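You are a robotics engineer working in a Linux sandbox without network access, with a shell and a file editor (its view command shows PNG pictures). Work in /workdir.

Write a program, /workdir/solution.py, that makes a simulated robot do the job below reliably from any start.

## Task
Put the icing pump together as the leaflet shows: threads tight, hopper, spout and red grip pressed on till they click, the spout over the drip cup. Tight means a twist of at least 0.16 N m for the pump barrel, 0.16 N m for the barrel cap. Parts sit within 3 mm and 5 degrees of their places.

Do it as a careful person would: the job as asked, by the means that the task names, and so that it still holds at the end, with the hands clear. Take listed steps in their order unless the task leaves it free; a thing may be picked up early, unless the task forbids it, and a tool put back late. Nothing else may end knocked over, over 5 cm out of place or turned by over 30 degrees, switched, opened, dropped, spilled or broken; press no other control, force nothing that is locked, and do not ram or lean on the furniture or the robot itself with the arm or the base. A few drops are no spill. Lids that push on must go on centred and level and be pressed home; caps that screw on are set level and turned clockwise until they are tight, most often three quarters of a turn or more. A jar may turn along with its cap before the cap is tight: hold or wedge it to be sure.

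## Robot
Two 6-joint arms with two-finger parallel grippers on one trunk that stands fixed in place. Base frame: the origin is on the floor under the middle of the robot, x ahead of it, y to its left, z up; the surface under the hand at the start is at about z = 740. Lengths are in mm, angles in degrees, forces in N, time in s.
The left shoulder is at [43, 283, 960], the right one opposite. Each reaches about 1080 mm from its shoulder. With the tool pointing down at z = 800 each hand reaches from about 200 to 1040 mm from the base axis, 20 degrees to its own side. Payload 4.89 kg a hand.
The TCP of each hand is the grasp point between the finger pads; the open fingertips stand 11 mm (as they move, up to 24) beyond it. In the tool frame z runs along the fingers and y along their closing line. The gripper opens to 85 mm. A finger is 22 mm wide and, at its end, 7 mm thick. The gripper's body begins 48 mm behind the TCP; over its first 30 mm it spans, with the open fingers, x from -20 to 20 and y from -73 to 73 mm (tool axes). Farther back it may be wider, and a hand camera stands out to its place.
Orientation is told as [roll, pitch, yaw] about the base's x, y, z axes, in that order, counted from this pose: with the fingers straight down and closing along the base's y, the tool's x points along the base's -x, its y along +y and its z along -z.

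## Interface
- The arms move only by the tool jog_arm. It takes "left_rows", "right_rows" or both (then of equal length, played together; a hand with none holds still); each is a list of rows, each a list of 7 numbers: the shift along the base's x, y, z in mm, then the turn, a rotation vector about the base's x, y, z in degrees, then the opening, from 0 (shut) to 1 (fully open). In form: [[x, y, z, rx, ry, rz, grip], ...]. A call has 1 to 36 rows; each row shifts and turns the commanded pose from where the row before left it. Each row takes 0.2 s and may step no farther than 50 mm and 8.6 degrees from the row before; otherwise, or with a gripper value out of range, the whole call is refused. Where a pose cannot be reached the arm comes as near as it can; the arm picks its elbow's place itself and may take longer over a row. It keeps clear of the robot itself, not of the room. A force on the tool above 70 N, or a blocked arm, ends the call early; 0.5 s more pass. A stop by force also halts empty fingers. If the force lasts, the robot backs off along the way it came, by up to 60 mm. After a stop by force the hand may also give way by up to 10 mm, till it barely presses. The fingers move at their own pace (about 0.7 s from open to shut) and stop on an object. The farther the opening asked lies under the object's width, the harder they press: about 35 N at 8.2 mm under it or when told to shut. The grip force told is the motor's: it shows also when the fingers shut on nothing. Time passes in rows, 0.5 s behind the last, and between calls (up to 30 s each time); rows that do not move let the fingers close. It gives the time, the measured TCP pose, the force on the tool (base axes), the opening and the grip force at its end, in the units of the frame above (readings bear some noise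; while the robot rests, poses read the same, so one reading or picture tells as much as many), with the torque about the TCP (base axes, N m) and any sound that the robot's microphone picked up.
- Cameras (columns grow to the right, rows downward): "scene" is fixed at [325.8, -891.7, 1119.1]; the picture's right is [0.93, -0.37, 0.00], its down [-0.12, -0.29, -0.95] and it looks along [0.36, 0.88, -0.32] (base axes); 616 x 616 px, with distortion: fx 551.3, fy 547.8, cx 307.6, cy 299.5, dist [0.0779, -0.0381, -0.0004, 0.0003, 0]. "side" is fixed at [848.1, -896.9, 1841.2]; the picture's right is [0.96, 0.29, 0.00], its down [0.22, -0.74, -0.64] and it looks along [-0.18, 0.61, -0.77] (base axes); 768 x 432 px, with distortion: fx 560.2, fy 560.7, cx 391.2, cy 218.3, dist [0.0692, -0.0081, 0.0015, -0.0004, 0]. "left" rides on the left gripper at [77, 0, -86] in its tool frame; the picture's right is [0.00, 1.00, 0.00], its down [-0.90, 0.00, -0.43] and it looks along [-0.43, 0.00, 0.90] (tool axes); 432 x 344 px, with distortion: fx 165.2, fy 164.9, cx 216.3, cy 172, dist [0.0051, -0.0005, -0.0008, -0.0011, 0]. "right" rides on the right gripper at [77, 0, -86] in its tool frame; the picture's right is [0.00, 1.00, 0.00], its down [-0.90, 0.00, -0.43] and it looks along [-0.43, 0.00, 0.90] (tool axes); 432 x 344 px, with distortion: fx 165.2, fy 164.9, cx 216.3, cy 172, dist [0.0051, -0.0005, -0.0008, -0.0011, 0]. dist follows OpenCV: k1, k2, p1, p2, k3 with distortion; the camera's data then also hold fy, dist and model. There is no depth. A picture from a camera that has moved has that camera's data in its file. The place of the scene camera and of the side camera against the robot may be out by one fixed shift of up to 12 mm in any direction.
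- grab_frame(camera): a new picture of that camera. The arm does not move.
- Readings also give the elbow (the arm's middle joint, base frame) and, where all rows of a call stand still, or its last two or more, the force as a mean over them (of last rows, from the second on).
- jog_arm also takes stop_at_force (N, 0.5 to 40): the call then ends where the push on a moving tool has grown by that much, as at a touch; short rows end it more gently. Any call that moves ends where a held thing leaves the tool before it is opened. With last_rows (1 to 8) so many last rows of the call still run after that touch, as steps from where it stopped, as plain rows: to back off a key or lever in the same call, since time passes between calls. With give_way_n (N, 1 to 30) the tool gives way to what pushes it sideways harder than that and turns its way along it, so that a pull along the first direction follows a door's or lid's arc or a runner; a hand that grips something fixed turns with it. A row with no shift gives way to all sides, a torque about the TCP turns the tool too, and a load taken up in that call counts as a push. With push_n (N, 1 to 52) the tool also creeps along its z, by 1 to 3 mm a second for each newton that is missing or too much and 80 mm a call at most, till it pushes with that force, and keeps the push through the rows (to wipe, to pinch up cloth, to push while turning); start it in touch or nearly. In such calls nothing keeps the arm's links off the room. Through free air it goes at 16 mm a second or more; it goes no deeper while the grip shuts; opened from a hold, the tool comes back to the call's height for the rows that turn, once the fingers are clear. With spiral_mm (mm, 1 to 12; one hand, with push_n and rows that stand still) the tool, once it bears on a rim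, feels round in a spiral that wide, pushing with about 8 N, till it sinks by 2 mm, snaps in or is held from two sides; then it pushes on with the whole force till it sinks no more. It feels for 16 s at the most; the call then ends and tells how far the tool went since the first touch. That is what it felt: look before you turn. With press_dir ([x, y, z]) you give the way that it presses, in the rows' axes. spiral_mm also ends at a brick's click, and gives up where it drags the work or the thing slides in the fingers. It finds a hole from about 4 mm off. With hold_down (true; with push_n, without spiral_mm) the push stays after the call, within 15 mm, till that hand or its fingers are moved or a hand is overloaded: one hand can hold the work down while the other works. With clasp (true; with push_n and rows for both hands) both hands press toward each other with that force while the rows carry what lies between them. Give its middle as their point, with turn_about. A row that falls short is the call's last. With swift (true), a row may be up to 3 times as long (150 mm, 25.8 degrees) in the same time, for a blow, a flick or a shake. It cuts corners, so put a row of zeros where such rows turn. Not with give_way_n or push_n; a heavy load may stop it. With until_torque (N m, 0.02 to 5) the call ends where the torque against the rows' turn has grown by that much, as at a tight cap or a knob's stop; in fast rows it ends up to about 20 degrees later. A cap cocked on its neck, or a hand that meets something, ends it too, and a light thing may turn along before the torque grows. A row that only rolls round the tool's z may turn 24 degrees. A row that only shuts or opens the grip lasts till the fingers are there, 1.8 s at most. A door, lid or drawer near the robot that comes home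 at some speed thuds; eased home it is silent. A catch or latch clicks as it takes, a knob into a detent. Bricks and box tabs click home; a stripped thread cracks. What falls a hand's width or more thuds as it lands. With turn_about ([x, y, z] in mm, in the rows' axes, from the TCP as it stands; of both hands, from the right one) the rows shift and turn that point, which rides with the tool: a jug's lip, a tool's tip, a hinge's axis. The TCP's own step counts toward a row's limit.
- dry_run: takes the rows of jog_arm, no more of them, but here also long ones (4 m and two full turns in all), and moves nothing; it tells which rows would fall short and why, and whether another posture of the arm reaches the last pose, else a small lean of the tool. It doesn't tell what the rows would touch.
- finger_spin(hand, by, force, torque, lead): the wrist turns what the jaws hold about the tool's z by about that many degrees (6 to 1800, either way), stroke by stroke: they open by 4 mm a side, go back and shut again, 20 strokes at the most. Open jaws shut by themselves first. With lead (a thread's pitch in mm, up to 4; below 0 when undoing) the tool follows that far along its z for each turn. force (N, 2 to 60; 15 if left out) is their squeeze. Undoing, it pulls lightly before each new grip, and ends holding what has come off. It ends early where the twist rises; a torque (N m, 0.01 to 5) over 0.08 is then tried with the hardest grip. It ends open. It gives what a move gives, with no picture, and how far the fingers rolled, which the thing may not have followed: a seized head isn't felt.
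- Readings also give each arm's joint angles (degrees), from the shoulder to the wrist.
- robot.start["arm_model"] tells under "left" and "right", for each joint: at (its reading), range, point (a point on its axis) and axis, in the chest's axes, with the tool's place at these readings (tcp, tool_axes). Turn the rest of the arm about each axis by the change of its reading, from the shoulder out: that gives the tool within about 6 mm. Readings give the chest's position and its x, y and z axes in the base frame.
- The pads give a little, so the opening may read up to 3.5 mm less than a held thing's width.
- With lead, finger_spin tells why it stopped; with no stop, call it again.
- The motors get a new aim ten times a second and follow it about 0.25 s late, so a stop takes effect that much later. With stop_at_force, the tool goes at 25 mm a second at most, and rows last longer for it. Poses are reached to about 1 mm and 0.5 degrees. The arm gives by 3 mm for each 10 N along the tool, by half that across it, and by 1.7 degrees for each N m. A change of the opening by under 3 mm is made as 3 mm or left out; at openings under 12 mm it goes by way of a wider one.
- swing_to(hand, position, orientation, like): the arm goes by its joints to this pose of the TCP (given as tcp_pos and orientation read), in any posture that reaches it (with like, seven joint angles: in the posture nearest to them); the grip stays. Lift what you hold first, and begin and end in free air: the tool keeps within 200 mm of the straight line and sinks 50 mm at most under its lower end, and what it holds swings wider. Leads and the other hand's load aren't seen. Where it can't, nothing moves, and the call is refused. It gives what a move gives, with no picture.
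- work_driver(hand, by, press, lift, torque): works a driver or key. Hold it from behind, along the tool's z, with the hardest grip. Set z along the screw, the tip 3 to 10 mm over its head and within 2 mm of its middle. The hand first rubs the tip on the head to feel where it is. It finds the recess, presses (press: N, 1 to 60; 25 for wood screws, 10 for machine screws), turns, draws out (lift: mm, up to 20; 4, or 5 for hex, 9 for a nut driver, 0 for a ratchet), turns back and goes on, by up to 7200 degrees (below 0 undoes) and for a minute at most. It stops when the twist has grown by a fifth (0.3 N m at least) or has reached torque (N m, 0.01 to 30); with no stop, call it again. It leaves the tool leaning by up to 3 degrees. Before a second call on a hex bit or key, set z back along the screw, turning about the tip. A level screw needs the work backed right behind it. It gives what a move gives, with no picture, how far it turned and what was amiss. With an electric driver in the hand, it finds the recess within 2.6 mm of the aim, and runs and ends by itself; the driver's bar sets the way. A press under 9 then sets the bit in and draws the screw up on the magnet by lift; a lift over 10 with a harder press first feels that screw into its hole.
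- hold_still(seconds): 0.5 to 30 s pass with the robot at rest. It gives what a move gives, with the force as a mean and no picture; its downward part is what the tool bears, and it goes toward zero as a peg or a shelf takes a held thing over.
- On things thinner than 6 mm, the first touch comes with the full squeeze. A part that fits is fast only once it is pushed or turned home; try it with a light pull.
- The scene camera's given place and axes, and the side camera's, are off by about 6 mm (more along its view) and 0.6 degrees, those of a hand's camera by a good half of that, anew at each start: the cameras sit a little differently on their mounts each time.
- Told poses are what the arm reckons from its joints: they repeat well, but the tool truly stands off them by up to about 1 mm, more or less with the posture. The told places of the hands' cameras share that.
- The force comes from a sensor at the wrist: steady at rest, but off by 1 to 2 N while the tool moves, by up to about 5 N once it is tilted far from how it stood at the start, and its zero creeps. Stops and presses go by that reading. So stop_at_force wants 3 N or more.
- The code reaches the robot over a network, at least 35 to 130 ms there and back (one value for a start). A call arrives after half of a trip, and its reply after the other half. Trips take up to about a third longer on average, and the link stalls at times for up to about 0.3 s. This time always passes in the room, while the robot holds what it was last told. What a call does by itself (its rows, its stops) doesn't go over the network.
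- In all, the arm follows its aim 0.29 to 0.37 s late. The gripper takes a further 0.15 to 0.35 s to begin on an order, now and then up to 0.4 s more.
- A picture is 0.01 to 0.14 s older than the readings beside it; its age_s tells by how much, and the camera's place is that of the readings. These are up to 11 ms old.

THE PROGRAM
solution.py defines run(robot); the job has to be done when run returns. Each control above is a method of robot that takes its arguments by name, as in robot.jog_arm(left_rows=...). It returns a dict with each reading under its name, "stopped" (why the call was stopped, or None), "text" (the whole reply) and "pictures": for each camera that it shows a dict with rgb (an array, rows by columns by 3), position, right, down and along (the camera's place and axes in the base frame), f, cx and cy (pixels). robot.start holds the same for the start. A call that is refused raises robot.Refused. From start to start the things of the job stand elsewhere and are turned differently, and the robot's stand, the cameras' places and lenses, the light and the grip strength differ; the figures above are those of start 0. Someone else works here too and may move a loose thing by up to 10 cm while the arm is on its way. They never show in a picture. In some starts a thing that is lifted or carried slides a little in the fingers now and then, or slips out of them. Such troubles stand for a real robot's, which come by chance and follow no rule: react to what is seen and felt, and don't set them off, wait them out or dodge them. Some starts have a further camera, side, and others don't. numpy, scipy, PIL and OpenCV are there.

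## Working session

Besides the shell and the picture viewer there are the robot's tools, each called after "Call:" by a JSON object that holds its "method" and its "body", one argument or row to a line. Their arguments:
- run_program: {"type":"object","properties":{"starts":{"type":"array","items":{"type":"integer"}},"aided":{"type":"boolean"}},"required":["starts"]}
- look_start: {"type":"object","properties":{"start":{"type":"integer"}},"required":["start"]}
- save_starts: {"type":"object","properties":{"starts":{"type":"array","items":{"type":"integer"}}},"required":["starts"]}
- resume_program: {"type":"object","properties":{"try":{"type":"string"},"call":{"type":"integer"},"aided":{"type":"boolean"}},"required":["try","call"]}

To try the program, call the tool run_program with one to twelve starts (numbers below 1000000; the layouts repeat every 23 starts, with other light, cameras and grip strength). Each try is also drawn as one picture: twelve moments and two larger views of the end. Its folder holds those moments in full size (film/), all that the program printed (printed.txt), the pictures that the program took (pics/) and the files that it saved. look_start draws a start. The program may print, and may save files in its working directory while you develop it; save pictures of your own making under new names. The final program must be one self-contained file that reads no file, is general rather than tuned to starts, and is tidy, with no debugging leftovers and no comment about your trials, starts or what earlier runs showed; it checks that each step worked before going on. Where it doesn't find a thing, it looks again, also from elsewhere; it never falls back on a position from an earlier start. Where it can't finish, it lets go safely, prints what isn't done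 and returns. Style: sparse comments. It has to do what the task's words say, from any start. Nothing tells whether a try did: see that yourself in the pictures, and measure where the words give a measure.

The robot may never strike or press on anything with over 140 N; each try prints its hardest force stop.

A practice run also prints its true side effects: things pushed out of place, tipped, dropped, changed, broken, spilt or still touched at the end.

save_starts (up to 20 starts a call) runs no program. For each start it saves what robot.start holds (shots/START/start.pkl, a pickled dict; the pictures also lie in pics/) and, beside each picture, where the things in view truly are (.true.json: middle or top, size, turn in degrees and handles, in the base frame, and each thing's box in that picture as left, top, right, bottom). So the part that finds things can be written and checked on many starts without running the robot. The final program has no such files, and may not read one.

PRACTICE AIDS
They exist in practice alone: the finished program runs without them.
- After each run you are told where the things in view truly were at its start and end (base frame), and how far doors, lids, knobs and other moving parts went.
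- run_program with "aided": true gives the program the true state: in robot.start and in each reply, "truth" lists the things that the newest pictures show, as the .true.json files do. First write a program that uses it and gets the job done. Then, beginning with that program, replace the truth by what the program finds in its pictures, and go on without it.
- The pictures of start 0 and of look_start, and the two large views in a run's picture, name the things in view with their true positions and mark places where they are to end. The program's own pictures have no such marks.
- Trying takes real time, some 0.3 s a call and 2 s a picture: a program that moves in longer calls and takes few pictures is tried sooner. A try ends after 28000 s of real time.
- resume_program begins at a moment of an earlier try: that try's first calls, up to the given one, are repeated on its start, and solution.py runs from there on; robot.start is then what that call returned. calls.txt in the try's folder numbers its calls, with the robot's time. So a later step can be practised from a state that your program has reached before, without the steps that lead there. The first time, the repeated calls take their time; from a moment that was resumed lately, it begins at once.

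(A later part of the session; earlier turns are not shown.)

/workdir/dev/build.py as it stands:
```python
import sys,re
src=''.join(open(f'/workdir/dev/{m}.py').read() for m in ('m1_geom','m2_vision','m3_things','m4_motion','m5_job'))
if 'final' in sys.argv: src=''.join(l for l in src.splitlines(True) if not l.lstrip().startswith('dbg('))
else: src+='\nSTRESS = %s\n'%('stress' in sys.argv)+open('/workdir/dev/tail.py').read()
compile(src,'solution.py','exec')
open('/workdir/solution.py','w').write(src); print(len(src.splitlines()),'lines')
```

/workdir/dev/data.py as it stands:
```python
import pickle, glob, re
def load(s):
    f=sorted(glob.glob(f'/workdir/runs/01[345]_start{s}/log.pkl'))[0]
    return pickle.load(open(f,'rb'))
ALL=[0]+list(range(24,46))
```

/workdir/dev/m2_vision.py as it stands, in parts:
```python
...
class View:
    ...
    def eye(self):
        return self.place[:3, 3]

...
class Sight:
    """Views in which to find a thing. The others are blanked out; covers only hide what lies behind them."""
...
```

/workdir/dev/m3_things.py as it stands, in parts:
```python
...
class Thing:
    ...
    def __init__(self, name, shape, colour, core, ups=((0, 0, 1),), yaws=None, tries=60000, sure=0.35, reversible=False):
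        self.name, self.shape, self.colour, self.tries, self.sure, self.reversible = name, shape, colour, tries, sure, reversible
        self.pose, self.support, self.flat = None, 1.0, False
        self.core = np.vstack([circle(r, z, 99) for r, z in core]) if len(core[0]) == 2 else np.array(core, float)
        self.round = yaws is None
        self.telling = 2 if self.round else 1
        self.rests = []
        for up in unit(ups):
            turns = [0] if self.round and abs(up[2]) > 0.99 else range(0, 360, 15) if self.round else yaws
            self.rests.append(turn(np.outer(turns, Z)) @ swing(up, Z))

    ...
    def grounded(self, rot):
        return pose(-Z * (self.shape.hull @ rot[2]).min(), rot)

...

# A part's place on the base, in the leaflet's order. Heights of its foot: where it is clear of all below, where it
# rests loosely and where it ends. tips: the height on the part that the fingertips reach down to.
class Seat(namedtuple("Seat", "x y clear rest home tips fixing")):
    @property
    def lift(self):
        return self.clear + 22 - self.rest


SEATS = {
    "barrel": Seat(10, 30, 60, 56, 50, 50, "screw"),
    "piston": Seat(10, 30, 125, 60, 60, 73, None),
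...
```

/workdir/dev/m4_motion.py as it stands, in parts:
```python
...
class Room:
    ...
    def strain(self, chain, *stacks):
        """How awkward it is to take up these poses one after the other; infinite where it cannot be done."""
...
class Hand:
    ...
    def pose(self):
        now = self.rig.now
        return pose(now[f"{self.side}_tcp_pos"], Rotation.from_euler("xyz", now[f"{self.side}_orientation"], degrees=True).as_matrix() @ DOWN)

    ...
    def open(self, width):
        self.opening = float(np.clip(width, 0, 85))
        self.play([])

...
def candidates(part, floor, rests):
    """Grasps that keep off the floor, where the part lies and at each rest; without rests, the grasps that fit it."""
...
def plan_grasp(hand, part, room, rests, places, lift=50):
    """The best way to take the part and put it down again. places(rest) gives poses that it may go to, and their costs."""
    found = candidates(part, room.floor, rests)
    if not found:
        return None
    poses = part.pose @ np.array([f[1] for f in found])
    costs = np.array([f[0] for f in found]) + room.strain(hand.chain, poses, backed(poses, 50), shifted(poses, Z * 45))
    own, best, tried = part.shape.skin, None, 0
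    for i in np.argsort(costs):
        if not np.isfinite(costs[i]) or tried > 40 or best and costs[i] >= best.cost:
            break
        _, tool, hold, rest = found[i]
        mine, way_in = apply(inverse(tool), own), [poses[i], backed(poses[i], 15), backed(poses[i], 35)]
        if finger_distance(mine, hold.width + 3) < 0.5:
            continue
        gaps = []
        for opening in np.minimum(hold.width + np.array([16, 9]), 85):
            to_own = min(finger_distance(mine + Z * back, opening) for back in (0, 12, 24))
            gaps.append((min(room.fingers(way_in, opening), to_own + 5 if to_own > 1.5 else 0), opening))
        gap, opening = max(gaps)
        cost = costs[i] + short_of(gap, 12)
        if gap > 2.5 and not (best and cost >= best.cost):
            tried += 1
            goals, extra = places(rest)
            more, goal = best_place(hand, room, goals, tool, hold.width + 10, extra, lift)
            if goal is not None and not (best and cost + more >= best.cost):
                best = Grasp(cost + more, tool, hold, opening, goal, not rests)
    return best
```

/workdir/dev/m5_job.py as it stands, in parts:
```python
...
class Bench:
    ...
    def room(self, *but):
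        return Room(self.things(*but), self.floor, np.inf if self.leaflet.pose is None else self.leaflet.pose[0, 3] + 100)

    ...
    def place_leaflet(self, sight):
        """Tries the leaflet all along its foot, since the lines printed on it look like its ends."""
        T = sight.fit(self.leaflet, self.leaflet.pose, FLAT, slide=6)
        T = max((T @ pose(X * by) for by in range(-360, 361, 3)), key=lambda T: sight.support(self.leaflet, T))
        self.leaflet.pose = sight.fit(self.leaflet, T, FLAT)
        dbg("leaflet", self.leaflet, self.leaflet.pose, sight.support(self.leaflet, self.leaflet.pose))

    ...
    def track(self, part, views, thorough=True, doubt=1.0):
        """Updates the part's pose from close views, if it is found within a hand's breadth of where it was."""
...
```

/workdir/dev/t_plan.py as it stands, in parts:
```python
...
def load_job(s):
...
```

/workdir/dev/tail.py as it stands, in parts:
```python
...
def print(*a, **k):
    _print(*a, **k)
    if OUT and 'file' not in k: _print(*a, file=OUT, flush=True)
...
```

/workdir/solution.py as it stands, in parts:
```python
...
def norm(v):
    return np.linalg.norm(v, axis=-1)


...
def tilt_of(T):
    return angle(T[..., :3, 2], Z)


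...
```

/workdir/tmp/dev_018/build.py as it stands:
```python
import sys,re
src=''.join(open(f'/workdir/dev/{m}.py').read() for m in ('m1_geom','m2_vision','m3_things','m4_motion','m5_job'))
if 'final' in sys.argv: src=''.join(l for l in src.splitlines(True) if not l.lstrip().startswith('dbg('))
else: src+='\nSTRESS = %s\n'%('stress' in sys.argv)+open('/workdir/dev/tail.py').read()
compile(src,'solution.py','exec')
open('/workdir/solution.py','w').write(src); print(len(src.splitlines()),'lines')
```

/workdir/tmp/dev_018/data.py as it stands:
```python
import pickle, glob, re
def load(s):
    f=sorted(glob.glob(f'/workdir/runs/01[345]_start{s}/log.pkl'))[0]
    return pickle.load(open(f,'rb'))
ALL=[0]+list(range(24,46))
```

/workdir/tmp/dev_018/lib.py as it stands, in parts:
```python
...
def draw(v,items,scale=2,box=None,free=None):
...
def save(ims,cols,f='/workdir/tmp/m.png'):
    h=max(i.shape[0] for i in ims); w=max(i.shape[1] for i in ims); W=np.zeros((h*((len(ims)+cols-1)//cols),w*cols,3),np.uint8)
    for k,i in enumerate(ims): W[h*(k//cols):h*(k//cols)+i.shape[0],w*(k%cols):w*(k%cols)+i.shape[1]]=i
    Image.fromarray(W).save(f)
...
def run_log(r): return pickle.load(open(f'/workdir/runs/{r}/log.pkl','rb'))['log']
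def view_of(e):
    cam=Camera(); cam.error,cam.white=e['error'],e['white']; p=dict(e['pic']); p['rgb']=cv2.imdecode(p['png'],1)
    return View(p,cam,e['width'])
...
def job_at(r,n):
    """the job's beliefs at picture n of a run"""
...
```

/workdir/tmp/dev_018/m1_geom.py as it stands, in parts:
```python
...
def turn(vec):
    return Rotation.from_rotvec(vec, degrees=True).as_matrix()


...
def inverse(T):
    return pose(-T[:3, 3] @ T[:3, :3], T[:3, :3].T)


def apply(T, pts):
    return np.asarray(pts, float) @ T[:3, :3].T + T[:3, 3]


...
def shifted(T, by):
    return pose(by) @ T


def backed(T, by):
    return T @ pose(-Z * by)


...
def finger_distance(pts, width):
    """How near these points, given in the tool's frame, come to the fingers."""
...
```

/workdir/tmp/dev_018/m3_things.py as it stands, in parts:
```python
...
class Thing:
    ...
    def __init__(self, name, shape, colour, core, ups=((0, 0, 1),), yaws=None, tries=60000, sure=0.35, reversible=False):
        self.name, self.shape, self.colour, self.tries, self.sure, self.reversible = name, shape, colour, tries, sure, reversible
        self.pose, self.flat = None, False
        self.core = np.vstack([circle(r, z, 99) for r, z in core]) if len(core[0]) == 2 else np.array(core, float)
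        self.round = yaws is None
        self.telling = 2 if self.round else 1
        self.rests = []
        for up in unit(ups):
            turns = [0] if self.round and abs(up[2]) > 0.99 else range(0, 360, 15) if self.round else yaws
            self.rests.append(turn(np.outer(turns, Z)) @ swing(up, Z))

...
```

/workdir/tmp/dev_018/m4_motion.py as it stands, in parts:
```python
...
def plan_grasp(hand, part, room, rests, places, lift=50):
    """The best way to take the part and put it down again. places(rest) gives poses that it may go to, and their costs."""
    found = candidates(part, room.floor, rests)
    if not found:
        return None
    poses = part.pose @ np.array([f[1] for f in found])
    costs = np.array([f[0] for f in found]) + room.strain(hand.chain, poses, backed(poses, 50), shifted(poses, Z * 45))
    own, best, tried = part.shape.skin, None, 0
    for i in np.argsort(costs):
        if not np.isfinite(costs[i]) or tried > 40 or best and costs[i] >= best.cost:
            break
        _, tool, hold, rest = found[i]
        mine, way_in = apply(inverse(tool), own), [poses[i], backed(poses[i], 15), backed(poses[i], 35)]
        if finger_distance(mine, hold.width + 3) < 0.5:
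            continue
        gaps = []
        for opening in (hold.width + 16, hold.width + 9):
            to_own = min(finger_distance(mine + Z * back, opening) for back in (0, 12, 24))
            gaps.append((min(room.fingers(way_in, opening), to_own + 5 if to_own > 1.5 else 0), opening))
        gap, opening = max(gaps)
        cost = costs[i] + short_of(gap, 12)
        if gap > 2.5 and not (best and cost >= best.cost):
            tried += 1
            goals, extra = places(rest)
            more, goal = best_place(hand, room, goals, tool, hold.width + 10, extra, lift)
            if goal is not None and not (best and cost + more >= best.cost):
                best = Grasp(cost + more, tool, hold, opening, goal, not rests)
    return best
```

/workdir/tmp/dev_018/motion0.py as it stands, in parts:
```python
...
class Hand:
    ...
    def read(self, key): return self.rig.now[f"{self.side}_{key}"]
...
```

```bash
cd /workdir && cat > tmp/a.py <<'E'
exec(open('/workdir/dev/t_plan.py').read().split("if __name__")[0])
job=load_job(24); p=job.parts['lid']
for k in (1,2):
  for yaw in (0,90,180,270):
    G=p.grounded(turn(Z*yaw)@p.rests[k][0]); p.pose=pose([529,291,740])@G
    F=candidates(p,job.floor,p.standing); hand=job.hands[1]; room=job.room(p)
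    if not F: print(k,yaw,'none'); continue
    poses=p.pose@np.array([f[1] for f in F]); st=room.strain(hand.chain,poses,backed(poses,50),shifted(poses,Z*45))
    fd=np.array([finger_distance(apply(inverse(f[1]),p.shape.skin),f[2].width+3) for f in F])
    print(k,yaw,len(F),collections.Counter(f[2].width for f in F) if (collections:=__import__('collections')) else 0,'reach',np.isfinite(st).sum(),'clear',(fd>0.5).sum(),np.sort(fd)[-3:])
E
python tmp/a.py
```

```text
1 0 728 Counter({79: 440, 19.6: 288}) reach 422 clear 12 [1.15 1.15 1.15]
1 90 728 Counter({79: 440, 19.6: 288}) reach 500 clear 12 [1.15 1.15 1.15]
1 180 728 Counter({79: 440, 19.6: 288}) reach 336 clear 12 [1.15 1.15 1.15]
1 270 728 Counter({79: 440, 19.6: 288}) reach 497 clear 12 [1.15 1.15 1.15]
2 0 336 Counter({79: 192, 19.6: 144}) reach 117 clear 0 [0. 0. 0.]
2 90 336 Counter({79: 192, 19.6: 144}) reach 117 clear 0 [0. 0. 0.]
2 180 336 Counter({79: 192, 19.6: 144}) reach 117 clear 0 [0. 0. 0.]
2 270 336 Counter({79: 192, 19.6: 144}) reach 117 clear 0 [0. 0. 0.]
```

```bash
cd /workdir && cp tmp/dev_018/m3_things.py dev/m3_things.py && python - <<'E'
def sub(f,a,b,n=1):
    s=open(f).read(); assert s.count(a)==n,(f,a,s.count(a)); open(f,'w').write(s.replace(a,b))
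m3,m4='/workdir/dev/m3_things.py','/workdir/dev/m4_motion.py'
sub(m3,"self.pose, self.flat = None, False","self.pose, self.support, self.flat = None, 1.0, False")
sub(m4,"for opening in np.minimum(hold.width + np.array([16, 9]), 85):","for opening in (hold.width + 16, hold.width + 9):")
sub(m3,'''# A part's place on the base, in the leaflet's order. Heights of its foot: where it is clear of all below, where it
# rests loosely and where it ends. tips: the height on the part that the fingertips reach down to.
class Seat(namedtuple("Seat", "x y clear rest home tips fixing")):
''','''
class Seat(namedtuple("Seat", "x y clear rest home tips fixing")):
    """A part's place on the base. Heights of its foot: where it is clear of all below, where it rests loosely and where
    it ends. tips: the height on the part that the fingertips reach down to."""

''')
sub(m3,'''SEATS = {
''','''SEATS = {  # in the leaflet's order
''')
E
cat > tmp/a.py <<'E'
exec(open('/workdir/dev/lib.py').read())
OUT=sys.stdout
for r in sys.argv[1:]:
    job,pics=job_at(r,33); V=[view_of(pics[n]) for n in range(1,33) if pics[n]['side'] in('left','right')]
    for v,n in zip(V,range(1,33)):
        e=[p for p in pics.values() if p['side']==pics[n]['side'] and p['n']>32][0]; v.camera.error,v.camera.white=e['error'],e['white']
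    t=time.time(); job.place_leaflet(Sight([v for v in V if v.eye[0]>700],[job.base])); print(r,time.time()-t)
for r,ns in (('018_start29',(63,64,65)),('018_start29',(70,71,72)),('018_start31',(79,80,81))):
    job,pics=job_at(r,max(ns)+1); job.track(job.parts['cap'],[view_of(pics[n]) for n in ns])
E
python tmp/a.py 018_start42 018_start44 018_start0 018_start31 018_start35
```

```text
  [0 p0 0s] leaflet leaflet [1023.2   -6.3  871.5] t0 {err [-0.8 -5.3 -1.5] 0} 0.58
018_start42 3.40926194190979
018_start42 3.40926194190979
  [0 p0 0s] leaflet leaflet [1031.9  -99.6  871.5] t0 {err [-0.1 -0.6 -1.5] 0} 0.55
018_start44 3.9071316719055176
018_start44 3.9071316719055176
  [0 p0 0s] leaflet leaflet [940.7  13.5 871.5] t0 {err [-1.3 -2.5 -1.5] 0} 0.57
018_start0 2.8050057888031006
018_start0 2.8050057888031006
  [0 p0 0s] leaflet leaflet [984.1 -69.  871.5] t0 {err [-0.9  1.  -1.5] 0} 0.61
018_start31 2.7221899032592773
018_start31 2.7221899032592773
  [0 p0 0s] leaflet leaflet [933.3 -15.8 871.5] t0 {err [-1.7  4.2 -1.5] 0} 0.49
018_start35 3.5427591800689697
018_start35 3.5427591800689697
  [0 p0 0s] track cap [ 890.7 -318.3  748. ] t0 {err [-0.3 -0.3 -0. ] 0} [0.89 0.89 0.89 0.50 0.24 0.50] True
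  [0 p0 0s] track cap [ 641.2 -124.7  758. ] t180 {err [-0.8  0.3 -0. ] -0} [0.76 0.76 0.72 0.37 0.25 0.76] True
  [0 p0 0s] track cap [ 664.7 -161.7  748. ] t180 {err [ 0.7  0.3 -0. ] -0} [0.69 0.68 0.68 0.29 0.22 0.68] True
```

```bash
cd /workdir && cat > dev/t_track.py <<'E'
"""replays every thorough track of some runs and lists the wrong ones"""
exec(open('/workdir/dev/lib.py').read())
import glob
dbg=lambda *a:None
for f in sorted(glob.glob(f'/workdir/runs/{sys.argv[1]}_start*')):
    r=os.path.basename(f); L=run_log(r); n=0; bad=0
    for e in L:
        if e['kind']=='est' and e['tag']=='track' and e['truth']:
            job,pics=job_at(r,e['pics']); p=job.parts[e['name']]; t=e['truth']
            if p.pose is None: continue
            ok=job.track(p,[view_of(pics[k]) for k in range(e['pics']-2,e['pics']+1)]); n+=1
            def err(T): return round(float(norm(apply(T,[0,-32.5,39.5] if p.name=='spout' else p.shape.centre)-t['centre'])),1),round(float(abs(tilt_of(T)-t['tilt'])))
            a,b=err(e['T']),err(p.pose)
            if (ok and (b[0]>2.5 or 5<b[1]<(175 if p.reversible else 999))) or (not ok and a[0]<2.5): bad+=1; print(r,e['pics'],p.name,'old',a,'new',b,ok,round(p.support,2),flush=True)
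    print(r,n,bad,flush=True)
E
(OMP_NUM_THREADS=1 OPENBLAS_NUM_THREADS=1 nohup python dev/t_track.py 018 > tmp/track18.txt 2>&1 &) ; python dev/build.py; cp solution.py tmp/sol_019.py
```

```text
1671 lines
```

Call:
{"method": "run_program", "body": {
  "starts": [48,49,50,51,52,53,54,55,56,57,58,59],
  "aided": true
}}

```text
start 48: the program ran to its end; ended at 1377 s after 456 calls; force stops 0; side effects: none; picture: runs/019_start48/film.png
truly, at the start (base frame, mm): pump base middle [662.0, 87.0, 777.0], turned 0.0 degrees; inlet valve middle [609.0, 202.0, 750.0], turned 39.0 degrees; outlet valve middle [722.0, 284.0, 769.0], turned -53.0 degrees; gasket ring middle [701.0, 370.0, 754.0], turned -89.0 degrees; hopper lid middle [524.0, 382.0, 755.0], turned -6.0 degrees; drip cup middle [797.0, 311.0, 765.0], turned -89.0 degrees; piston middle [696.0, -136.0, 800.0], turned -167.0 degrees; stroke collar middle [608.0, -195.0, 757.0], turned 145.0 degrees; hopper middle [793.0, 495.0, 794.0], turned -134.0 degrees; pump barrel middle [902.0, -184.0, 761.0], turned -97.0 degrees; barrel cap middle [828.0, -232.0, 758.0], turned 117.0 degrees; plunger grip middle [643.0, -415.0, 755.0], turned 41.0 degrees; spout middle [756.0, -378.0, 758.0], turned -80.0 degrees; hopper board middle [711.0, 385.0, 751.0], turned -89.0 degrees; barrel board middle [726.0, -227.0, 756.0], turned -89.0 degrees; pump leaflet middle [994.0, 80.0, 873.0], turned -91.0 degrees
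truly, at the end (base frame, mm): pump base middle [662.0, 87.0, 777.0], turned 0.0 degrees; inlet valve middle [584.0, 115.0, 809.0], turned -103.0 degrees; outlet valve middle [747.0, 116.0, 809.0], turned -105.0 degrees; gasket ring middle [584.0, 115.0, 794.0], turned 175.0 degrees; hopper lid middle [584.0, 116.0, 895.0], turned 13.0 degrees; drip cup middle [747.0, 41.0, 773.0], turned 108.0 degrees; piston middle [672.0, 116.0, 850.0], turned -121.0 degrees; stroke collar middle [672.0, 116.0, 878.0], turned -94.0 degrees; hopper middle [584.0, 116.0, 843.0], turned -81.0 degrees; pump barrel middle [672.0, 117.0, 828.0], turned 42.0 degrees; barrel cap middle [672.0, 117.0, 863.0], turned -116.0 degrees; plunger grip middle [672.0, 116.0, 903.0], turned 54.0 degrees; spout middle [747.0, 85.0, 830.0], turned 1.0 degrees; hopper board middle [711.0, 385.0, 751.0], turned -89.0 degrees
The pump is assembled. cpu 216

start 49: the program ran to its end; ended at 2840 s after 1099 calls; force stops 0; side effects: none; picture: runs/019_start49/film.png
truly, at the start (base frame, mm): pump base middle [714.0, 98.0, 777.0], turned 161.0 degrees; inlet valve middle [587.0, 296.0, 769.0], turned 27.0 degrees; outlet valve middle [699.0, 265.0, 769.0], turned 81.0 degrees; gasket ring middle [708.0, 504.0, 754.0], turned 27.0 degrees; hopper lid middle [545.0, 419.0, 761.0], turned 113.0 degrees; drip cup middle [797.0, 307.0, 765.0], turned -90.0 degrees; piston middle [663.0, -269.0, 800.0], turned 49.0 degrees; stroke collar middle [597.0, -232.0, 757.0], turned 0.0 degrees; hopper middle [796.0, 395.0, 794.0], turned -9.0 degrees; pump barrel middle [838.0, -190.0, 769.0], turned 61.0 degrees; barrel cap middle [560.0, -94.0, 758.0], turned 115.0 degrees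; plunger grip middle [570.0, -393.0, 755.0], turned -107.0 degrees; spout middle [807.0, -340.0, 755.0], turned -18.0 degrees; barrel board middle [695.0, -208.0, 756.0], turned -92.0 degrees; hopper board middle [713.0, 382.0, 751.0], turned -90.0 degrees
truly, at the end (base frame, mm): pump base middle [714.0, 98.0, 777.0], turned 161.0 degrees; inlet valve middle [587.0, 296.0, 769.0], turned 27.0 degrees; outlet valve middle [699.0, 265.0, 769.0], turned 81.0 degrees; gasket ring middle [708.0, 504.0, 754.0], turned 27.0 degrees; hopper lid middle [545.0, 419.0, 761.0], turned 113.0 degrees; drip cup middle [797.0, 307.0, 765.0], turned -90.0 degrees; piston middle [663.0, -269.0, 800.0], turned 49.0 degrees; stroke collar middle [597.0, -232.0, 757.0], turned 0.0 degrees; hopper middle [796.0, 395.0, 794.0], turned -9.0 degrees; pump barrel middle [1069.0, -404.0, 91.0], turned 164.0 degrees; barrel cap middle [560.0, -94.0, 758.0], turned 115.0 degrees; plunger grip middle [570.0, -393.0, 755.0], turned -107.0 degrees; spout middle [807.0, -340.0, 755.0], turned -18.0 degrees; hopper board middle [713.0, 382.0, 751.0], turned -90.0 degrees
barrel: the barrel slipped out
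barrel: the barrel is not to be seen
barrel: the barrel is not to be seen
barrel: the barrel is not to be seen
barrel: it has moved
barrel: it has moved
barrel: it has moved
barrel: it has moved
Not done: barrel, piston, cap, collar, grip, inlet valve, outlet valve, ring, cup, spout, hopper, lid cpu 377

start 50: the program ran to its end; ended at 1449 s after 480 calls; force stops 0; side effects: none; picture: runs/019_start50/film.png
truly, at the start (base frame, mm): pump base middle [608.0, 81.0, 777.0], turned 119.0 degrees; inlet valve middle [894.0, 460.0, 759.0], turned -128.0 degrees; outlet valve middle [669.0, 501.0, 769.0], turned 140.0 degrees; gasket ring middle [714.0, 371.0, 754.0], turned -90.0 degrees; hopper lid middle [621.0, 423.0, 765.0], turned -95.0 degrees; drip cup middle [793.0, 359.0, 765.0], turned 168.0 degrees; piston middle [719.0, -151.0, 800.0], turned 55.0 degrees; stroke collar middle [621.0, -207.0, 757.0], turned -166.0 degrees; hopper middle [772.0, 493.0, 794.0], turned -87.0 degrees; pump barrel middle [843.0, -163.0, 771.0], turned 115.0 degrees; barrel cap middle [874.0, -271.0, 756.0], turned -110.0 degrees; plunger grip middle [905.0, -360.0, 755.0], turned 64.0 degrees; spout middle [704.0, -380.0, 757.0], turned 161.0 degrees; barrel board middle [725.0, -230.0, 756.0], turned -90.0 degrees; hopper board middle [724.0, 386.0, 751.0], turned -90.0 degrees; pump leaflet middle [985.0, 80.0, 873.0], turned -90.0 degrees
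truly, at the end (base frame, mm): pump base middle [608.0, 81.0, 777.0], turned 119.0 degrees; inlet valve middle [620.0, -1.0, 809.0], turned 45.0 degrees; outlet valve middle [540.0, 142.0, 809.0], turned 91.0 degrees; gasket ring middle [620.0, -1.0, 794.0], turned 44.0 degrees; hopper lid middle [619.0, -1.0, 895.0], turned -2.0 degrees; drip cup middle [608.0, 179.0, 773.0], turned 140.0 degrees; piston middle [577.0, 75.0, 850.0], turned -47.0 degrees; stroke collar middle [577.0, 75.0, 878.0], turned -37.0 degrees; hopper middle [619.0, -1.0, 843.0], turned 25.0 degrees; pump barrel middle [577.0, 76.0, 828.0], turned 126.0 degrees; barrel cap middle [577.0, 76.0, 863.0], turned -41.0 degrees; plunger grip middle [577.0, 75.0, 903.0], turned -121.0 degrees; spout middle [569.0, 157.0, 830.0], turned 118.0 degrees; hopper board middle [724.0, 386.0, 751.0], turned -90.0 degrees
truly, parts that move: brown carton right bottom flap turns from 90 (shut) to 0 (open) degrees: -0 at the start, -0 to -0 on the way, -0 at the end; brown carton left bottom flap turns from 90 (shut) to 0 (open) degrees: 0 at the start, 0 to 0 on the way, 0 at the end; brown carton front bottom flap turns from 90 (shut) to 0 (open) degrees: 0 at the start, 0 to 0 on the way, 0 at the end; brown carton back bottom flap turns from 90 (shut) to 0 (open) degrees: 0 at the start, 0 to 0 on the way, 0 at the end
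cap: it has moved
The pump is assembled. cpu 238

start 51: the simulator could not run this start; take another

start 52: the program ran to its end; ended at 1395 s after 443 calls; force stops 0; side effects: none; picture: runs/019_start52/film.png
truly, at the start (base frame, mm): pump base middle [613.0, 56.0, 777.0], turned 171.0 degrees; inlet valve middle [878.0, 484.0, 759.0], turned -135.0 degrees; outlet valve middle [756.0, 298.0, 769.0], turned -19.0 degrees; gasket ring middle [686.0, 364.0, 754.0], turned -135.0 degrees; hopper lid middle [623.0, 480.0, 765.0], turned 2.0 degrees; drip cup middle [777.0, 349.0, 765.0], turned -90.0 degrees; piston middle [644.0, -255.0, 800.0], turned 154.0 degrees; stroke collar middle [559.0, -275.0, 751.0], turned 98.0 degrees; hopper middle [786.0, 515.0, 794.0], turned 40.0 degrees; pump barrel middle [811.0, -172.0, 772.0], turned -78.0 degrees; barrel cap middle [891.0, -318.0, 748.0], turned 151.0 degrees; plunger grip middle [815.0, -250.0, 765.0], turned 130.0 degrees; spout middle [726.0, -357.0, 757.0], turned 90.0 degrees; hopper board middle [725.0, 390.0, 751.0], turned -90.0 degrees; barrel board middle [717.0, -229.0, 756.0], turned -90.0 degrees; pump leaflet middle [988.0, 109.0, 873.0], turned -89.0 degrees
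truly, at the end (base frame, mm): pump base middle [613.0, 56.0, 777.0], turned 171.0 degrees; inlet valve middle [686.0, 15.0, 809.0], turned 157.0 degrees; outlet valve middle [524.0, 39.0, 809.0], turned -109.0 degrees; gasket ring middle [686.0, 14.0, 794.0], turned 146.0 degrees; hopper lid middle [685.0, 14.0, 895.0], turned -175.0 degrees; drip cup middle [537.0, 115.0, 773.0], turned 175.0 degrees; piston middle [598.0, 28.0, 850.0], turned -165.0 degrees; stroke collar middle [599.0, 29.0, 878.0], turned 17.0 degrees; hopper middle [685.0, 15.0, 843.0], turned -160.0 degrees; pump barrel middle [598.0, 28.0, 828.0], turned 169.0 degrees; barrel cap middle [598.0, 28.0, 863.0], turned 85.0 degrees; plunger grip middle [598.0, 28.0, 903.0], turned -69.0 degrees; spout middle [529.0, 71.0, 830.0], turned 171.0 degrees; hopper board middle [725.0, 390.0, 751.0], turned -90.0 degrees
The pump is assembled. cpu 209

start 53: the program ran to its end; ended at 1306 s after 441 calls; force stops 0; side effects: none; picture: runs/019_start53/film.png
truly, at the start (base frame, mm): pump base middle [606.0, 17.0, 777.0], turned -76.0 degrees; inlet valve middle [494.0, 206.0, 759.0], turned -31.0 degrees; outlet valve middle [713.0, 235.0, 769.0], turned 126.0 degrees; gasket ring middle [670.0, 316.0, 754.0], turned -91.0 degrees; hopper lid middle [529.0, 362.0, 763.0], turned -121.0 degrees; drip cup middle [758.0, 299.0, 765.0], turned -174.0 degrees; piston middle [729.0, -343.0, 800.0], turned 114.0 degrees; stroke collar middle [546.0, -296.0, 757.0], turned 113.0 degrees; hopper middle [687.0, 446.0, 794.0], turned -41.0 degrees; pump barrel middle [838.0, -426.0, 766.0], turned -108.0 degrees; barrel cap middle [777.0, -197.0, 758.0], turned 47.0 degrees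; plunger grip middle [526.0, -480.0, 755.0], turned -110.0 degrees; spout middle [681.0, -428.0, 758.0], turned -122.0 degrees; barrel board middle [675.0, -280.0, 756.0], turned -90.0 degrees; hopper board middle [680.0, 331.0, 751.0], turned -91.0 degrees; pump leaflet middle [945.0, 28.0, 873.0], turned -91.0 degrees
truly, at the end (base frame, mm): pump base middle [606.0, 17.0, 777.0], turned -76.0 degrees; inlet valve middle [616.0, 99.0, 809.0], turned 18.0 degrees; outlet valve middle [655.0, -58.0, 809.0], turned -108.0 degrees; gasket ring middle [616.0, 99.0, 794.0], turned 47.0 degrees; hopper lid middle [616.0, 99.0, 895.0], turned 166.0 degrees; drip cup middle [581.0, -77.0, 773.0], turned 36.0 degrees; piston middle [637.0, 15.0, 850.0], turned 164.0 degrees; stroke collar middle [637.0, 14.0, 878.0], turned 167.0 degrees; hopper middle [616.0, 99.0, 843.0], turned -115.0 degrees; pump barrel middle [637.0, 14.0, 828.0], turned 21.0 degrees; barrel cap middle [637.0, 14.0, 863.0], turned 20.0 degrees; plunger grip middle [637.0, 15.0, 903.0], turned 171.0 degrees; spout middle [624.0, -66.0, 830.0], turned -76.0 degrees; hopper board middle [680.0, 331.0, 751.0], turned -91.0 degrees
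collar: the grip missed
The pump is assembled. cpu 207

start 54: the program ran to its end; ended at 1286 s after 409 calls; force stops 0; side effects: none; picture: runs/019_start54/film.png
truly, at the start (base frame, mm): pump base middle [635.0, -59.0, 777.0], turned 15.0 degrees; inlet valve middle [885.0, 195.0, 759.0], turned 59.0 degrees; outlet valve middle [707.0, 176.0, 769.0], turned 47.0 degrees; gasket ring middle [691.0, 252.0, 754.0], turned -125.0 degrees; hopper lid middle [545.0, 292.0, 760.0], turned 154.0 degrees; drip cup middle [772.0, 178.0, 765.0], turned 5.0 degrees; piston middle [651.0, -444.0, 800.0], turned -78.0 degrees; stroke collar middle [570.0, -403.0, 747.0], turned 154.0 degrees; hopper middle [796.0, 274.0, 794.0], turned -90.0 degrees; pump barrel middle [553.0, -251.0, 761.0], turned 141.0 degrees; barrel cap middle [635.0, -300.0, 758.0], turned -90.0 degrees; plunger grip middle [725.0, -611.0, 755.0], turned -43.0 degrees; spout middle [604.0, -521.0, 758.0], turned -124.0 degrees; barrel board middle [725.0, -380.0, 756.0], turned -90.0 degrees; hopper board middle [721.0, 214.0, 751.0], turned -90.0 degrees
truly, at the end (base frame, mm): pump base middle [635.0, -59.0, 777.0], turned 15.0 degrees; inlet valve middle [552.0, -50.0, 809.0], turned 15.0 degrees; outlet valve middle [709.0, -7.0, 809.0], turned -73.0 degrees; gasket ring middle [553.0, -50.0, 794.0], turned 153.0 degrees; hopper lid middle [552.0, -51.0, 895.0], turned 167.0 degrees; drip cup middle [729.0, -80.0, 773.0], turned 47.0 degrees; piston middle [638.0, -27.0, 850.0], turned -11.0 degrees; stroke collar middle [637.0, -27.0, 878.0], turned -162.0 degrees; hopper middle [552.0, -50.0, 843.0], turned -65.0 degrees; pump barrel middle [637.0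, -27.0, 828.0], turned 27.0 degrees; barrel cap middle [637.0, -27.0, 863.0], turned 78.0 degrees; plunger grip middle [638.0, -27.0, 903.0], turned 145.0 degrees; spout middle [718.0, -39.0, 830.0], turned 15.0 degrees; barrel board middle [725.0, -380.0, 756.0], turned -90.0 degrees
The pump is assembled. cpu 208

start 55: the simulator could not run this start; take another

start 56: the simulator could not run this start; take another

start 57: the program ran to its end; ended at 1321 s after 427 calls; force stops 0; side effects: none; picture: runs/019_start57/film.png
truly, at the start (base frame, mm): pump base middle [640.0, -23.0, 777.0], turned 25.0 degrees; inlet valve middle [548.0, 203.0, 769.0], turned 26.0 degrees; outlet valve middle [633.0, 380.0, 769.0], turned -148.0 degrees; gasket ring middle [665.0, 275.0, 754.0], turned -90.0 degrees; hopper lid middle [516.0, 323.0, 762.0], turned 149.0 degrees; drip cup middle [683.0, 178.0, 765.0], turned -40.0 degrees; piston middle [613.0, -257.0, 800.0], turned 162.0 degrees; stroke collar middle [520.0, -363.0, 747.0], turned -67.0 degrees; hopper middle [757.0, 291.0, 794.0], turned -100.0 degrees; pump barrel middle [832.0, -421.0, 767.0], turned -16.0 degrees; barrel cap middle [518.0, -246.0, 754.0], turned 101.0 degrees; plunger grip middle [798.0, -279.0, 765.0], turned 90.0 degrees; spout middle [697.0, -454.0, 757.0], turned 106.0 degrees; barrel board middle [675.0, -330.0, 756.0], turned -90.0 degrees; hopper board middle [675.0, 290.0, 751.0], turned -90.0 degrees; pump leaflet middle [947.0, -125.0, 873.0], turned -90.0 degrees
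truly, at the end (base frame, mm): pump base middle [640.0, -23.0, 777.0], turned 25.0 degrees; inlet valve middle [557.0, -29.0, 809.0], turned -38.0 degrees; outlet valve middle [704.0, 39.0, 809.0], turned 70.0 degrees; gasket ring middle [557.0, -29.0, 794.0], turned -29.0 degrees; hopper lid middle [556.0, -30.0, 895.0], turned 174.0 degrees; drip cup middle [735.0, -29.0, 773.0], turned -13.0 degrees; piston middle [636.0, 8.0, 850.0], turned -69.0 degrees; stroke collar middle [636.0, 8.0, 878.0], turned 11.0 degrees; hopper middle [556.0, -29.0, 843.0], turned -69.0 degrees; pump barrel middle [636.0, 8.0, 828.0], turned -128.0 degrees; barrel cap middle [636.0, 8.0, 863.0], turned -120.0 degrees; plunger grip middle [636.0, 8.0, 903.0], turned -130.0 degrees; spout middle [718.0, 10.0, 830.0], turned 24.0 degrees; barrel board middle [675.0, -330.0, 756.0], turned -90.0 degrees
The pump is assembled. cpu 223

start 58: the simulator could not run this start; take another

start 59: the program ran to its end; ended at 1414 s after 450 calls; force stops 0; side effects: none; picture: runs/019_start59/film.png
truly, at the start (base frame, mm): pump base middle [533.0, -22.0, 777.0], turned -83.0 degrees; inlet valve middle [796.0, 244.0, 759.0], turned -56.0 degrees; outlet valve middle [630.0, 168.0, 769.0], turned -104.0 degrees; gasket ring middle [722.0, 189.0, 754.0], turned -61.0 degrees; hopper lid middle [543.0, 290.0, 765.0], turned 98.0 degrees; drip cup middle [716.0, 265.0, 765.0], turned 3.0 degrees; piston middle [688.0, -255.0, 800.0], turned 101.0 degrees; stroke collar middle [525.0, -280.0, 747.0], turned 40.0 degrees; hopper middle [664.0, 366.0, 794.0], turned 13.0 degrees; pump barrel middle [850.0, -271.0, 764.0], turned 7.0 degrees; barrel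 cap middle [859.0, -372.0, 748.0], turned 105.0 degrees; plunger grip middle [583.0, -452.0, 765.0], turned -106.0 degrees; spout middle [687.0, -487.0, 758.0], turned -33.0 degrees; barrel board middle [691.0, -341.0, 756.0], turned -88.0 degrees; hopper board middle [635.0, 284.0, 751.0], turned -86.0 degrees; pump leaflet middle [941.0, -23.0, 873.0], turned -88.0 degrees
truly, at the end (base frame, mm): pump base middle [533.0, -22.0, 777.0], turned -83.0 degrees; inlet valve middle [554.0, 58.0, 809.0], turned -47.0 degrees; outlet valve middle [573.0, -103.0, 809.0], turned -165.0 degrees; gasket ring middle [554.0, 58.0, 794.0], turned 61.0 degrees; hopper lid middle [554.0, 59.0, 895.0], turned 8.0 degrees; drip cup middle [497.0, -113.0, 773.0], turned 121.0 degrees; piston middle [564.0, -28.0, 850.0], turned -8.0 degrees; stroke collar middle [564.0, -29.0, 878.0], turned -40.0 degrees; hopper middle [554.0, 59.0, 843.0], turned -24.0 degrees; pump barrel middle [564.0, -29.0, 828.0], turned -19.0 degrees; barrel cap middle [564.0, -29.0, 863.0], turned 50.0 degrees; plunger grip middle [564.0, -28.0, 903.0], turned -118.0 degrees; spout middle [541.0, -107.0, 830.0], turned -82.0 degrees; barrel board middle [691.0, -341.0, 756.0], turned -88.0 degrees; hopper board middle [635.0, 284.0, 751.0], turned -86.0 degrees
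cap: it has moved
The pump is assembled. cpu 210
```

```bash
cd /workdir; cat tmp/track18.txt; sed -n 20,40p runs/019_start49/dbg.txt | cut -c1-220; sed -n 74,90p runs/019_start49/calls.txt | cut -c1-250; grep -B8 -A3 "grip missed" runs/019_start53/dbg.txt | cut -c1-220
```

```text
018_start0 67 barrel old (765.8, 54) new (766.6, 53) True 0.35
018_start0 70 barrel old (749.1, 0) new (746.0, 2) True 0.25
018_start0 110 barrel old (1095.1, 1) new (1083.8, 0) True 0.28
018_start0 116 barrel old (767.9, 61) new (769.9, 52) True 0.28
018_start0 65 4
018_start24 112 barrel old (967.8, 1) new (972.0, 1) True 0.35
018_start24 149 barrel old (1037.0, 3) new (1038.9, 3) True 0.25
018_start24 41 2
018_start29 154 spout old (2.3, 1) new (84.2, 19) True 0.28
018_start29 31 1
018_start31 35 0
018_start33 252 spout old (2.9, 1) new (2.9, 1) True 0.39
018_start33 58 1
018_start35 67 barrel old (1182.3, 2) new (1177.9, 2) True 0.29
018_start35 76 barrel old (1172.5, 5) new (1171.2, 5) True 0.27
018_start35 128 barrel old (1172.9, 3) new (1171.1, 5) True 0.26
018_start35 59 3
018_start37 199 spout old (9.8, 23) new (4.6, 0) True 0.43
018_start37 202 spout old (5.4, 9) new (6.1, 10) True 0.33
018_start37 233 lid old (224.5, 172) new (2.3, 8) True 0.37
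018_start37 236 lid old (225.0, 172) new (225.0, 172) True 0.35
018_start37 239 lid old (226.7, 172) new (226.7, 172) True 0.38
018_start37 242 lid old (224.7, 172) new (224.7, 172) True 0.36
018_start37 245 lid old (226.6, 172) new (226.6, 172) True 0.38
018_start37 248 lid old (225.0, 172) new (225.1, 172) True 0.36
018_start37 251 lid old (226.5, 172) new (226.5, 172) True 0.39
018_start37 257 lid old (225.4, 172) new (225.6, 172) True 0.36
018_start37 260 lid old (226.7, 172) new (226.7, 172) True 0.38
018_start37 263 lid old (225.0, 172) new (225.0, 172) True 0.36
018_start37 266 lid old (227.1, 172) new (227.1, 172) True 0.37
018_start37 269 lid old (224.8, 172) new (224.8, 172) True 0.36
018_start37 272 lid old (226.7, 172) new (226.7, 172) True 0.39
018_start37 278 lid old (225.1, 172) new (225.5, 172) True 0.37
018_start37 281 lid old (226.8, 172) new (226.8, 172) True 0.38
018_start37 284 lid old (225.1, 172) new (225.0, 172) True 0.36
018_start37 287 lid old (226.9, 172) new (226.9, 172) True 0.38
018_start37 290 lid old (224.8, 172) new (224.8, 172) True 0.36
018_start37 293 lid old (226.6, 172) new (226.6, 172) True 0.37
018_start37 61 21
018_start38 29 0
018_start39 64 barrel old (1205.4, 3) new (1204.3, 6) True 0.4
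018_start39 144 barrel old (1025.2, 61) new (1023.2, 61) True 0.27
018_start39 68 2
018_start41 166 spout old (64.5, 2) new (64.1, 1) True 0.25
018_start41 200 spout old (339.2, 10) new (357.8, 10) True 0.28
018_start41 206 spout old (1.0, 0) new (64.1, 1) True 0.26
018_start41 58 3
018_start42 60 0
018_start44 396 ring old (0.6, 142) new (0.6, 142) True 0.78
018_start44 399 ring old (0.8, 142) new (0.8, 142) True 0.79
018_start44 470 lid old (246.2, 171) new (245.3, 171) True 0.35
018_start44 473 lid old (246.2, 171) new (244.3, 171) True 0.35
018_start44 476 lid old (245.0, 171) new (245.3, 171) True 0.35
018_start44 479 lid old (243.7, 171) new (244.5, 163) True 0.33
018_start44 482 lid old (245.2, 171) new (245.2, 171) True 0.37
018_start44 485 lid old (243.9, 171) new (243.8, 171) True 0.39
018_start44 491 lid old (244.9, 171) new (244.8, 171) True 0.35
018_start44 494 lid old (244.5, 171) new (244.1, 171) True 0.38
018_start44 497 lid old (245.4, 171) new (245.3, 171) True 0.33
018_start44 500 lid old (243.8, 171) new (244.0, 171) True 0.39
018_start44 503 lid old (244.6, 171) new (245.2, 171) True 0.35
018_start44 506 lid old (243.7, 171) new (244.7, 171) True 0.33
018_start44 512 lid old (246.0, 171) new (245.3, 171) True 0.35
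018_start44 515 lid old (245.1, 166) new (244.6, 171) True 0.33
018_start44 518 lid old (245.4, 171) new (245.4, 171) True 0.34
018_start44 521 lid old (244.3, 171) new (243.9, 171) True 0.4
018_start44 524 lid old (245.0, 171) new (245.0, 171) True 0.35
018_start44 527 lid old (244.1, 171) new (244.0, 171) True 0.39
018_start44 76 20
  [67 p32 149s] ===== barrel
  [74 p35 166s] track barrel [ 837.3 -189.7  768.8] t78 {err [-0.7  0.3 -0.2] 0} [0.47 0.47 0.26 0.25 0.17 0.27] False
  [74 p35 166s] neighbour spout [ 806.8 -339.8  754.9] t103 {err [-0.2  0.2 -0.1] -1} [0.52] False
  [74 p35 166s] plan right [-3.00 [40 17 75 0 None 0] 56 False 55.00 156.57 [ 740.   -137.28  750.  ] 0.00]
  [77 p36 177s] pre-grasp barrel [ 837.4 -189.8  768.7] t79 {err [-0.6  0.2 -0.3] 1} 0.52 [ 0.1  -0.15  0.05]
  [80 p36 186s] gripped 39.10 35.50
  [82 p36 191s] stopped stopped in row 9 (right hand): the held thing left the tool; the commanded pose is now the measured one
barrel: the barrel slipped out
  [83 p36 193s] heard thud
  [90 p39 212s] track barrel [ 921.8 -167.2  760.3] t92 {err [-147.2  236.8  669.3] -0} [0.00 0.19 0.16 0.16 0.05 0.04] False
  [135 p61 314s] guess barrel [ 478.4 -554.4  758.3] t90 {err [-590.6 -150.4  667.3] -2} [0.18 0.15 0.14 0.13 0.12 0.11]
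  [135 p61 314s] guess barrel [692.5  62.3 809.2] t83 {err [-376.5  466.3  718.2] -9} [0.16 0.16 0.16 0.15 0.12 0.10]
  [142 p64 341s] track barrel [ 549.1 -503.5  763.5] t91 {err [-519.9  -99.5  672.5] -1} [0.06 0.18 0.16 0.10 0.09 0.13] False
  [148 p67 356s] track barrel [1044.8 -171.7  761.6] t94 {err [-24.2 232.3 670.6] 2} [0.08 0.19 0.17 0.17 0.15 0.09] False
  [156 p70 384s] track barrel [691.9  65.5 809.9] t88 {err [-377.1  469.5  718.9] -4} [0.21 0.16 0.14 0.12 0.20 0.18 0.18 0.13 0.14] False
barrel: the barrel is not to be seen
  [164 p73 414s] track barrel [793.  -49.5 770.9] t112 {err [-276.   354.5  679.9] 20} [0.00 0.23 0.20 0.10 0.04 0.09] False
  [170 p76 431s] track barrel [674.7  58.8 804.7] t84 {err [-394.3  462.8  713.7] -8} [0.08 0.17 0.16 0.14 0.07 0.07] False
  [216 p98 531s] guess barrel [ 890.7 -570.3  767.6] t100 {err [-178.3 -166.3  676.6] 8} [0.19 0.16 0.14 0.14 0.11 0.08]
  [216 p98 531s] guess barrel [692.4  65.  816.6] t86 {err [-376.6  469.   725.6] -6} [0.25 0.25 0.24 0.24 0.24 0.19]
  [223 p101 560s] track barrel [ 780.2 -636.2  763.6] t95 {err [-288.8 -232.2  672.6] 3} [0.05 0.25 0.24 0.19 0.18 0.18] False
74 166.4 s grab_frame
75 171.9 s jog_arm
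76 177.2 s jog_arm
77 177.5 s grab_frame
78 180.7 s jog_arm
79 183.0 s jog_arm
80 185.8 s jog_arm
81 187.6 s jog_arm
82 191.1 s jog_arm
83 193.3 s jog_arm
84 195.9 s jog_arm
85 200.6 s jog_arm
86 200.9 s grab_frame
87 206.8 s jog_arm
88 207.8 s grab_frame
89 211.7 s jog_arm
90 212.0 s grab_frame
  [160 p56 493s] down 0.71 [0.32 0.65]
  [166 p56 570s] spun None 960.00 -4.72 73.50
  [167 p56 598s] spun the twist at the wrist rose to the torque asked for 1066.00 -5.02 73.90
  [169 p56 601s] ===== collar
  [176 p59 619s] track collar [ 545.5 -296.   757. ] t180 {err [-0.5  0.  -0. ] 180} [0.64 0.63 0.25 0.22 0.21 0.64] True
  [176 p59 619s] plan right [-3.30 [23.60 0 14 0 None 0] 39.60 True 0.00 180.00 [636.92  14.28 870.99] 0.02]
  [179 p60 626s] pre-grasp collar [ 545.7 -295.8  757. ] t0 {err [-0.3  0.2 -0. ] 0} 0.49 [0.23 0.18 0.  ]
  [182 p60 634s] gripped 0.00 33.70
collar: the grip missed
  [191 p63 654s] track collar [ 603.3 -351.4  757.6] t7 {err [-0.7 -0.4  0.6] 7} [0.00 0.57 0.31 0.29 0.28 0.57] False
  [197 p66 668s] track collar [ 603.4 -350.9  757. ] t0 {err [-0.6  0.1 -0. ] 0} [0.62 0.62 0.37 0.35 0.24 0.62] True
  [197 p66 668s] neighbour grip [ 526.1 -479.7  755. ] t0 {err [0.1 0.3 0. ] 0} [0.57] True
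```

```bash
cd /workdir && grep -H "slipped out" runs/0{09,10,11,12,16,17,18,19}_*/printed.txt | cut -c1-150; grep -h -B3 "slipped out" runs/01[67]_*/printed.txt runs/01[89]_*/dbg.txt | grep -E "gripped|stopped|slipped" | cut -c1-150; ls runs/019_start49 runs/019_start49/film; cat runs/019_start51/printed.txt 2>/dev/null | tail -3; ls runs/019_start51 runs/019_start55
```

```text
runs/016_start25/printed.txt:barrel: the barrel slipped out
runs/016_start25/printed.txt:ring: the ring slipped out
runs/016_start25/printed.txt:spout: the spout slipped out
runs/017_start17/printed.txt:grip: the grip slipped out
runs/017_start17/printed.txt:spout: the spout slipped out
runs/018_start31/printed.txt:cup: the cup slipped out
runs/018_start31/printed.txt:cup: the cup slipped out
runs/018_start33/printed.txt:grip: the grip slipped out
runs/018_start33/printed.txt:spout: the spout slipped out
runs/018_start37/printed.txt:ring: the ring slipped out
runs/018_start41/printed.txt:barrel: the barrel slipped out
runs/018_start41/printed.txt:outlet valve: the outlet valve slipped out
runs/019_start49/printed.txt:barrel: the barrel slipped out
  [79 p36 212s] gripped 38.50 36.20
  [82 p36 217s] stopped stopped in row 6 (right hand): the held thing left the tool; the commanded pose is now the measured one
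barrel: the barrel slipped out
  [345 p103 1014s] gripped 51.80 17.80
  [348 p103 1018s] stopped stopped in row 4 (left hand): the held thing left the tool; the commanded pose is now the measured one
ring: the ring slipped out
  [419 p125 1197s] gripped 36.00 35.40
  [422 p125 1204s] stopped stopped in row 17 (right hand): the held thing left the tool; the commanded pose is now the measured one
spout: the spout slipped out
  [202 p68 636s] gripped 35.60 37.70
  [205 p68 641s] stopped stopped in row 8 (right hand): the held thing left the tool; the commanded pose is now the measured one
grip: the grip slipped out
  [433 p141 1172s] gripped 36.00 37.40
  [435 p141 1174s] stopped stopped in row 4 (right hand): the held thing left the tool; the commanded pose is now the measured one
spout: the spout slipped out
  [548 p153 1943s] gripped 48.50 37.50
  [551 p153 1954s] stopped stopped in row 33 (right hand): the held thing left the tool; the commanded pose is now the measured one
cup: the cup slipped out
  [566 p157 1997s] gripped 48.50 37.20
  [569 p157 2003s] stopped stopped in row 9 (left hand): the held thing left the tool; the commanded pose is now the measured one
cup: the cup slipped out
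  [289 p89 856s] gripped 35.20 31.70
  [292 p89 864s] stopped stopped in row 18 (right hand): the held thing left the tool; the commanded pose is now the measured one
grip: the grip slipped out
  [775 p260 2050s] gripped 35.50 31.10
  [777 p260 2053s] stopped stopped in row 4 (right hand): the held thing left the tool; the commanded pose is now the measured one
spout: the spout slipped out
  [530 p155 1456s] gripped 51.70 16.80
  [533 p155 1462s] stopped stopped in row 9 (left hand): the held thing left the tool; the commanded pose is now the measured one
ring: the ring slipped out
  [103 p43 281s] gripped 38.90 29.60
  [106 p43 289s] stopped stopped in row 24 (right hand): the held thing left the tool; the commanded pose is now the measured one
barrel: the barrel slipped out
  [446 p134 1298s] gripped 12.00 30.40
  [449 p134 1305s] stopped stopped in row 17 (left hand): the held thing left the tool; the commanded pose is now the measured one
outlet valve: the outlet valve slipped out
  [80 p36 186s] gripped 39.10 35.50
  [82 p36 191s] stopped stopped in row 9 (right hand): the held thing left the tool; the commanded pose is now the measured one
barrel: the barrel slipped out
runs/019_start49:
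calls.txt
dbg.txt
film
film.png
log.pkl
pics
printed.txt
solution.py

runs/019_start49/film:
00_0s.png
01_60s.png
02_122s.png
03_254s.png
04_419s.png
05_651s.png
06_902s.png
07_1124s.png
08_1397s.png
09_1909s.png
10_2366s.png
11_2840s.png
runs/019_start51:
dbg.txt
pics
printed.txt
solution.py

runs/019_start55:
dbg.txt
pics
printed.txt
solution.py
```

```bash
cd /workdir && cat > tmp/a.py <<'E'
exec(open('/workdir/dev/lib.py').read())
job,pics=job_at('019_start49',39)
save([draw(view_of(pics[n]),[],scale=1) for n in (33,34,35,36,37,38,39,47)],4)
E
python tmp/a.py
```

```text
(no output)
```

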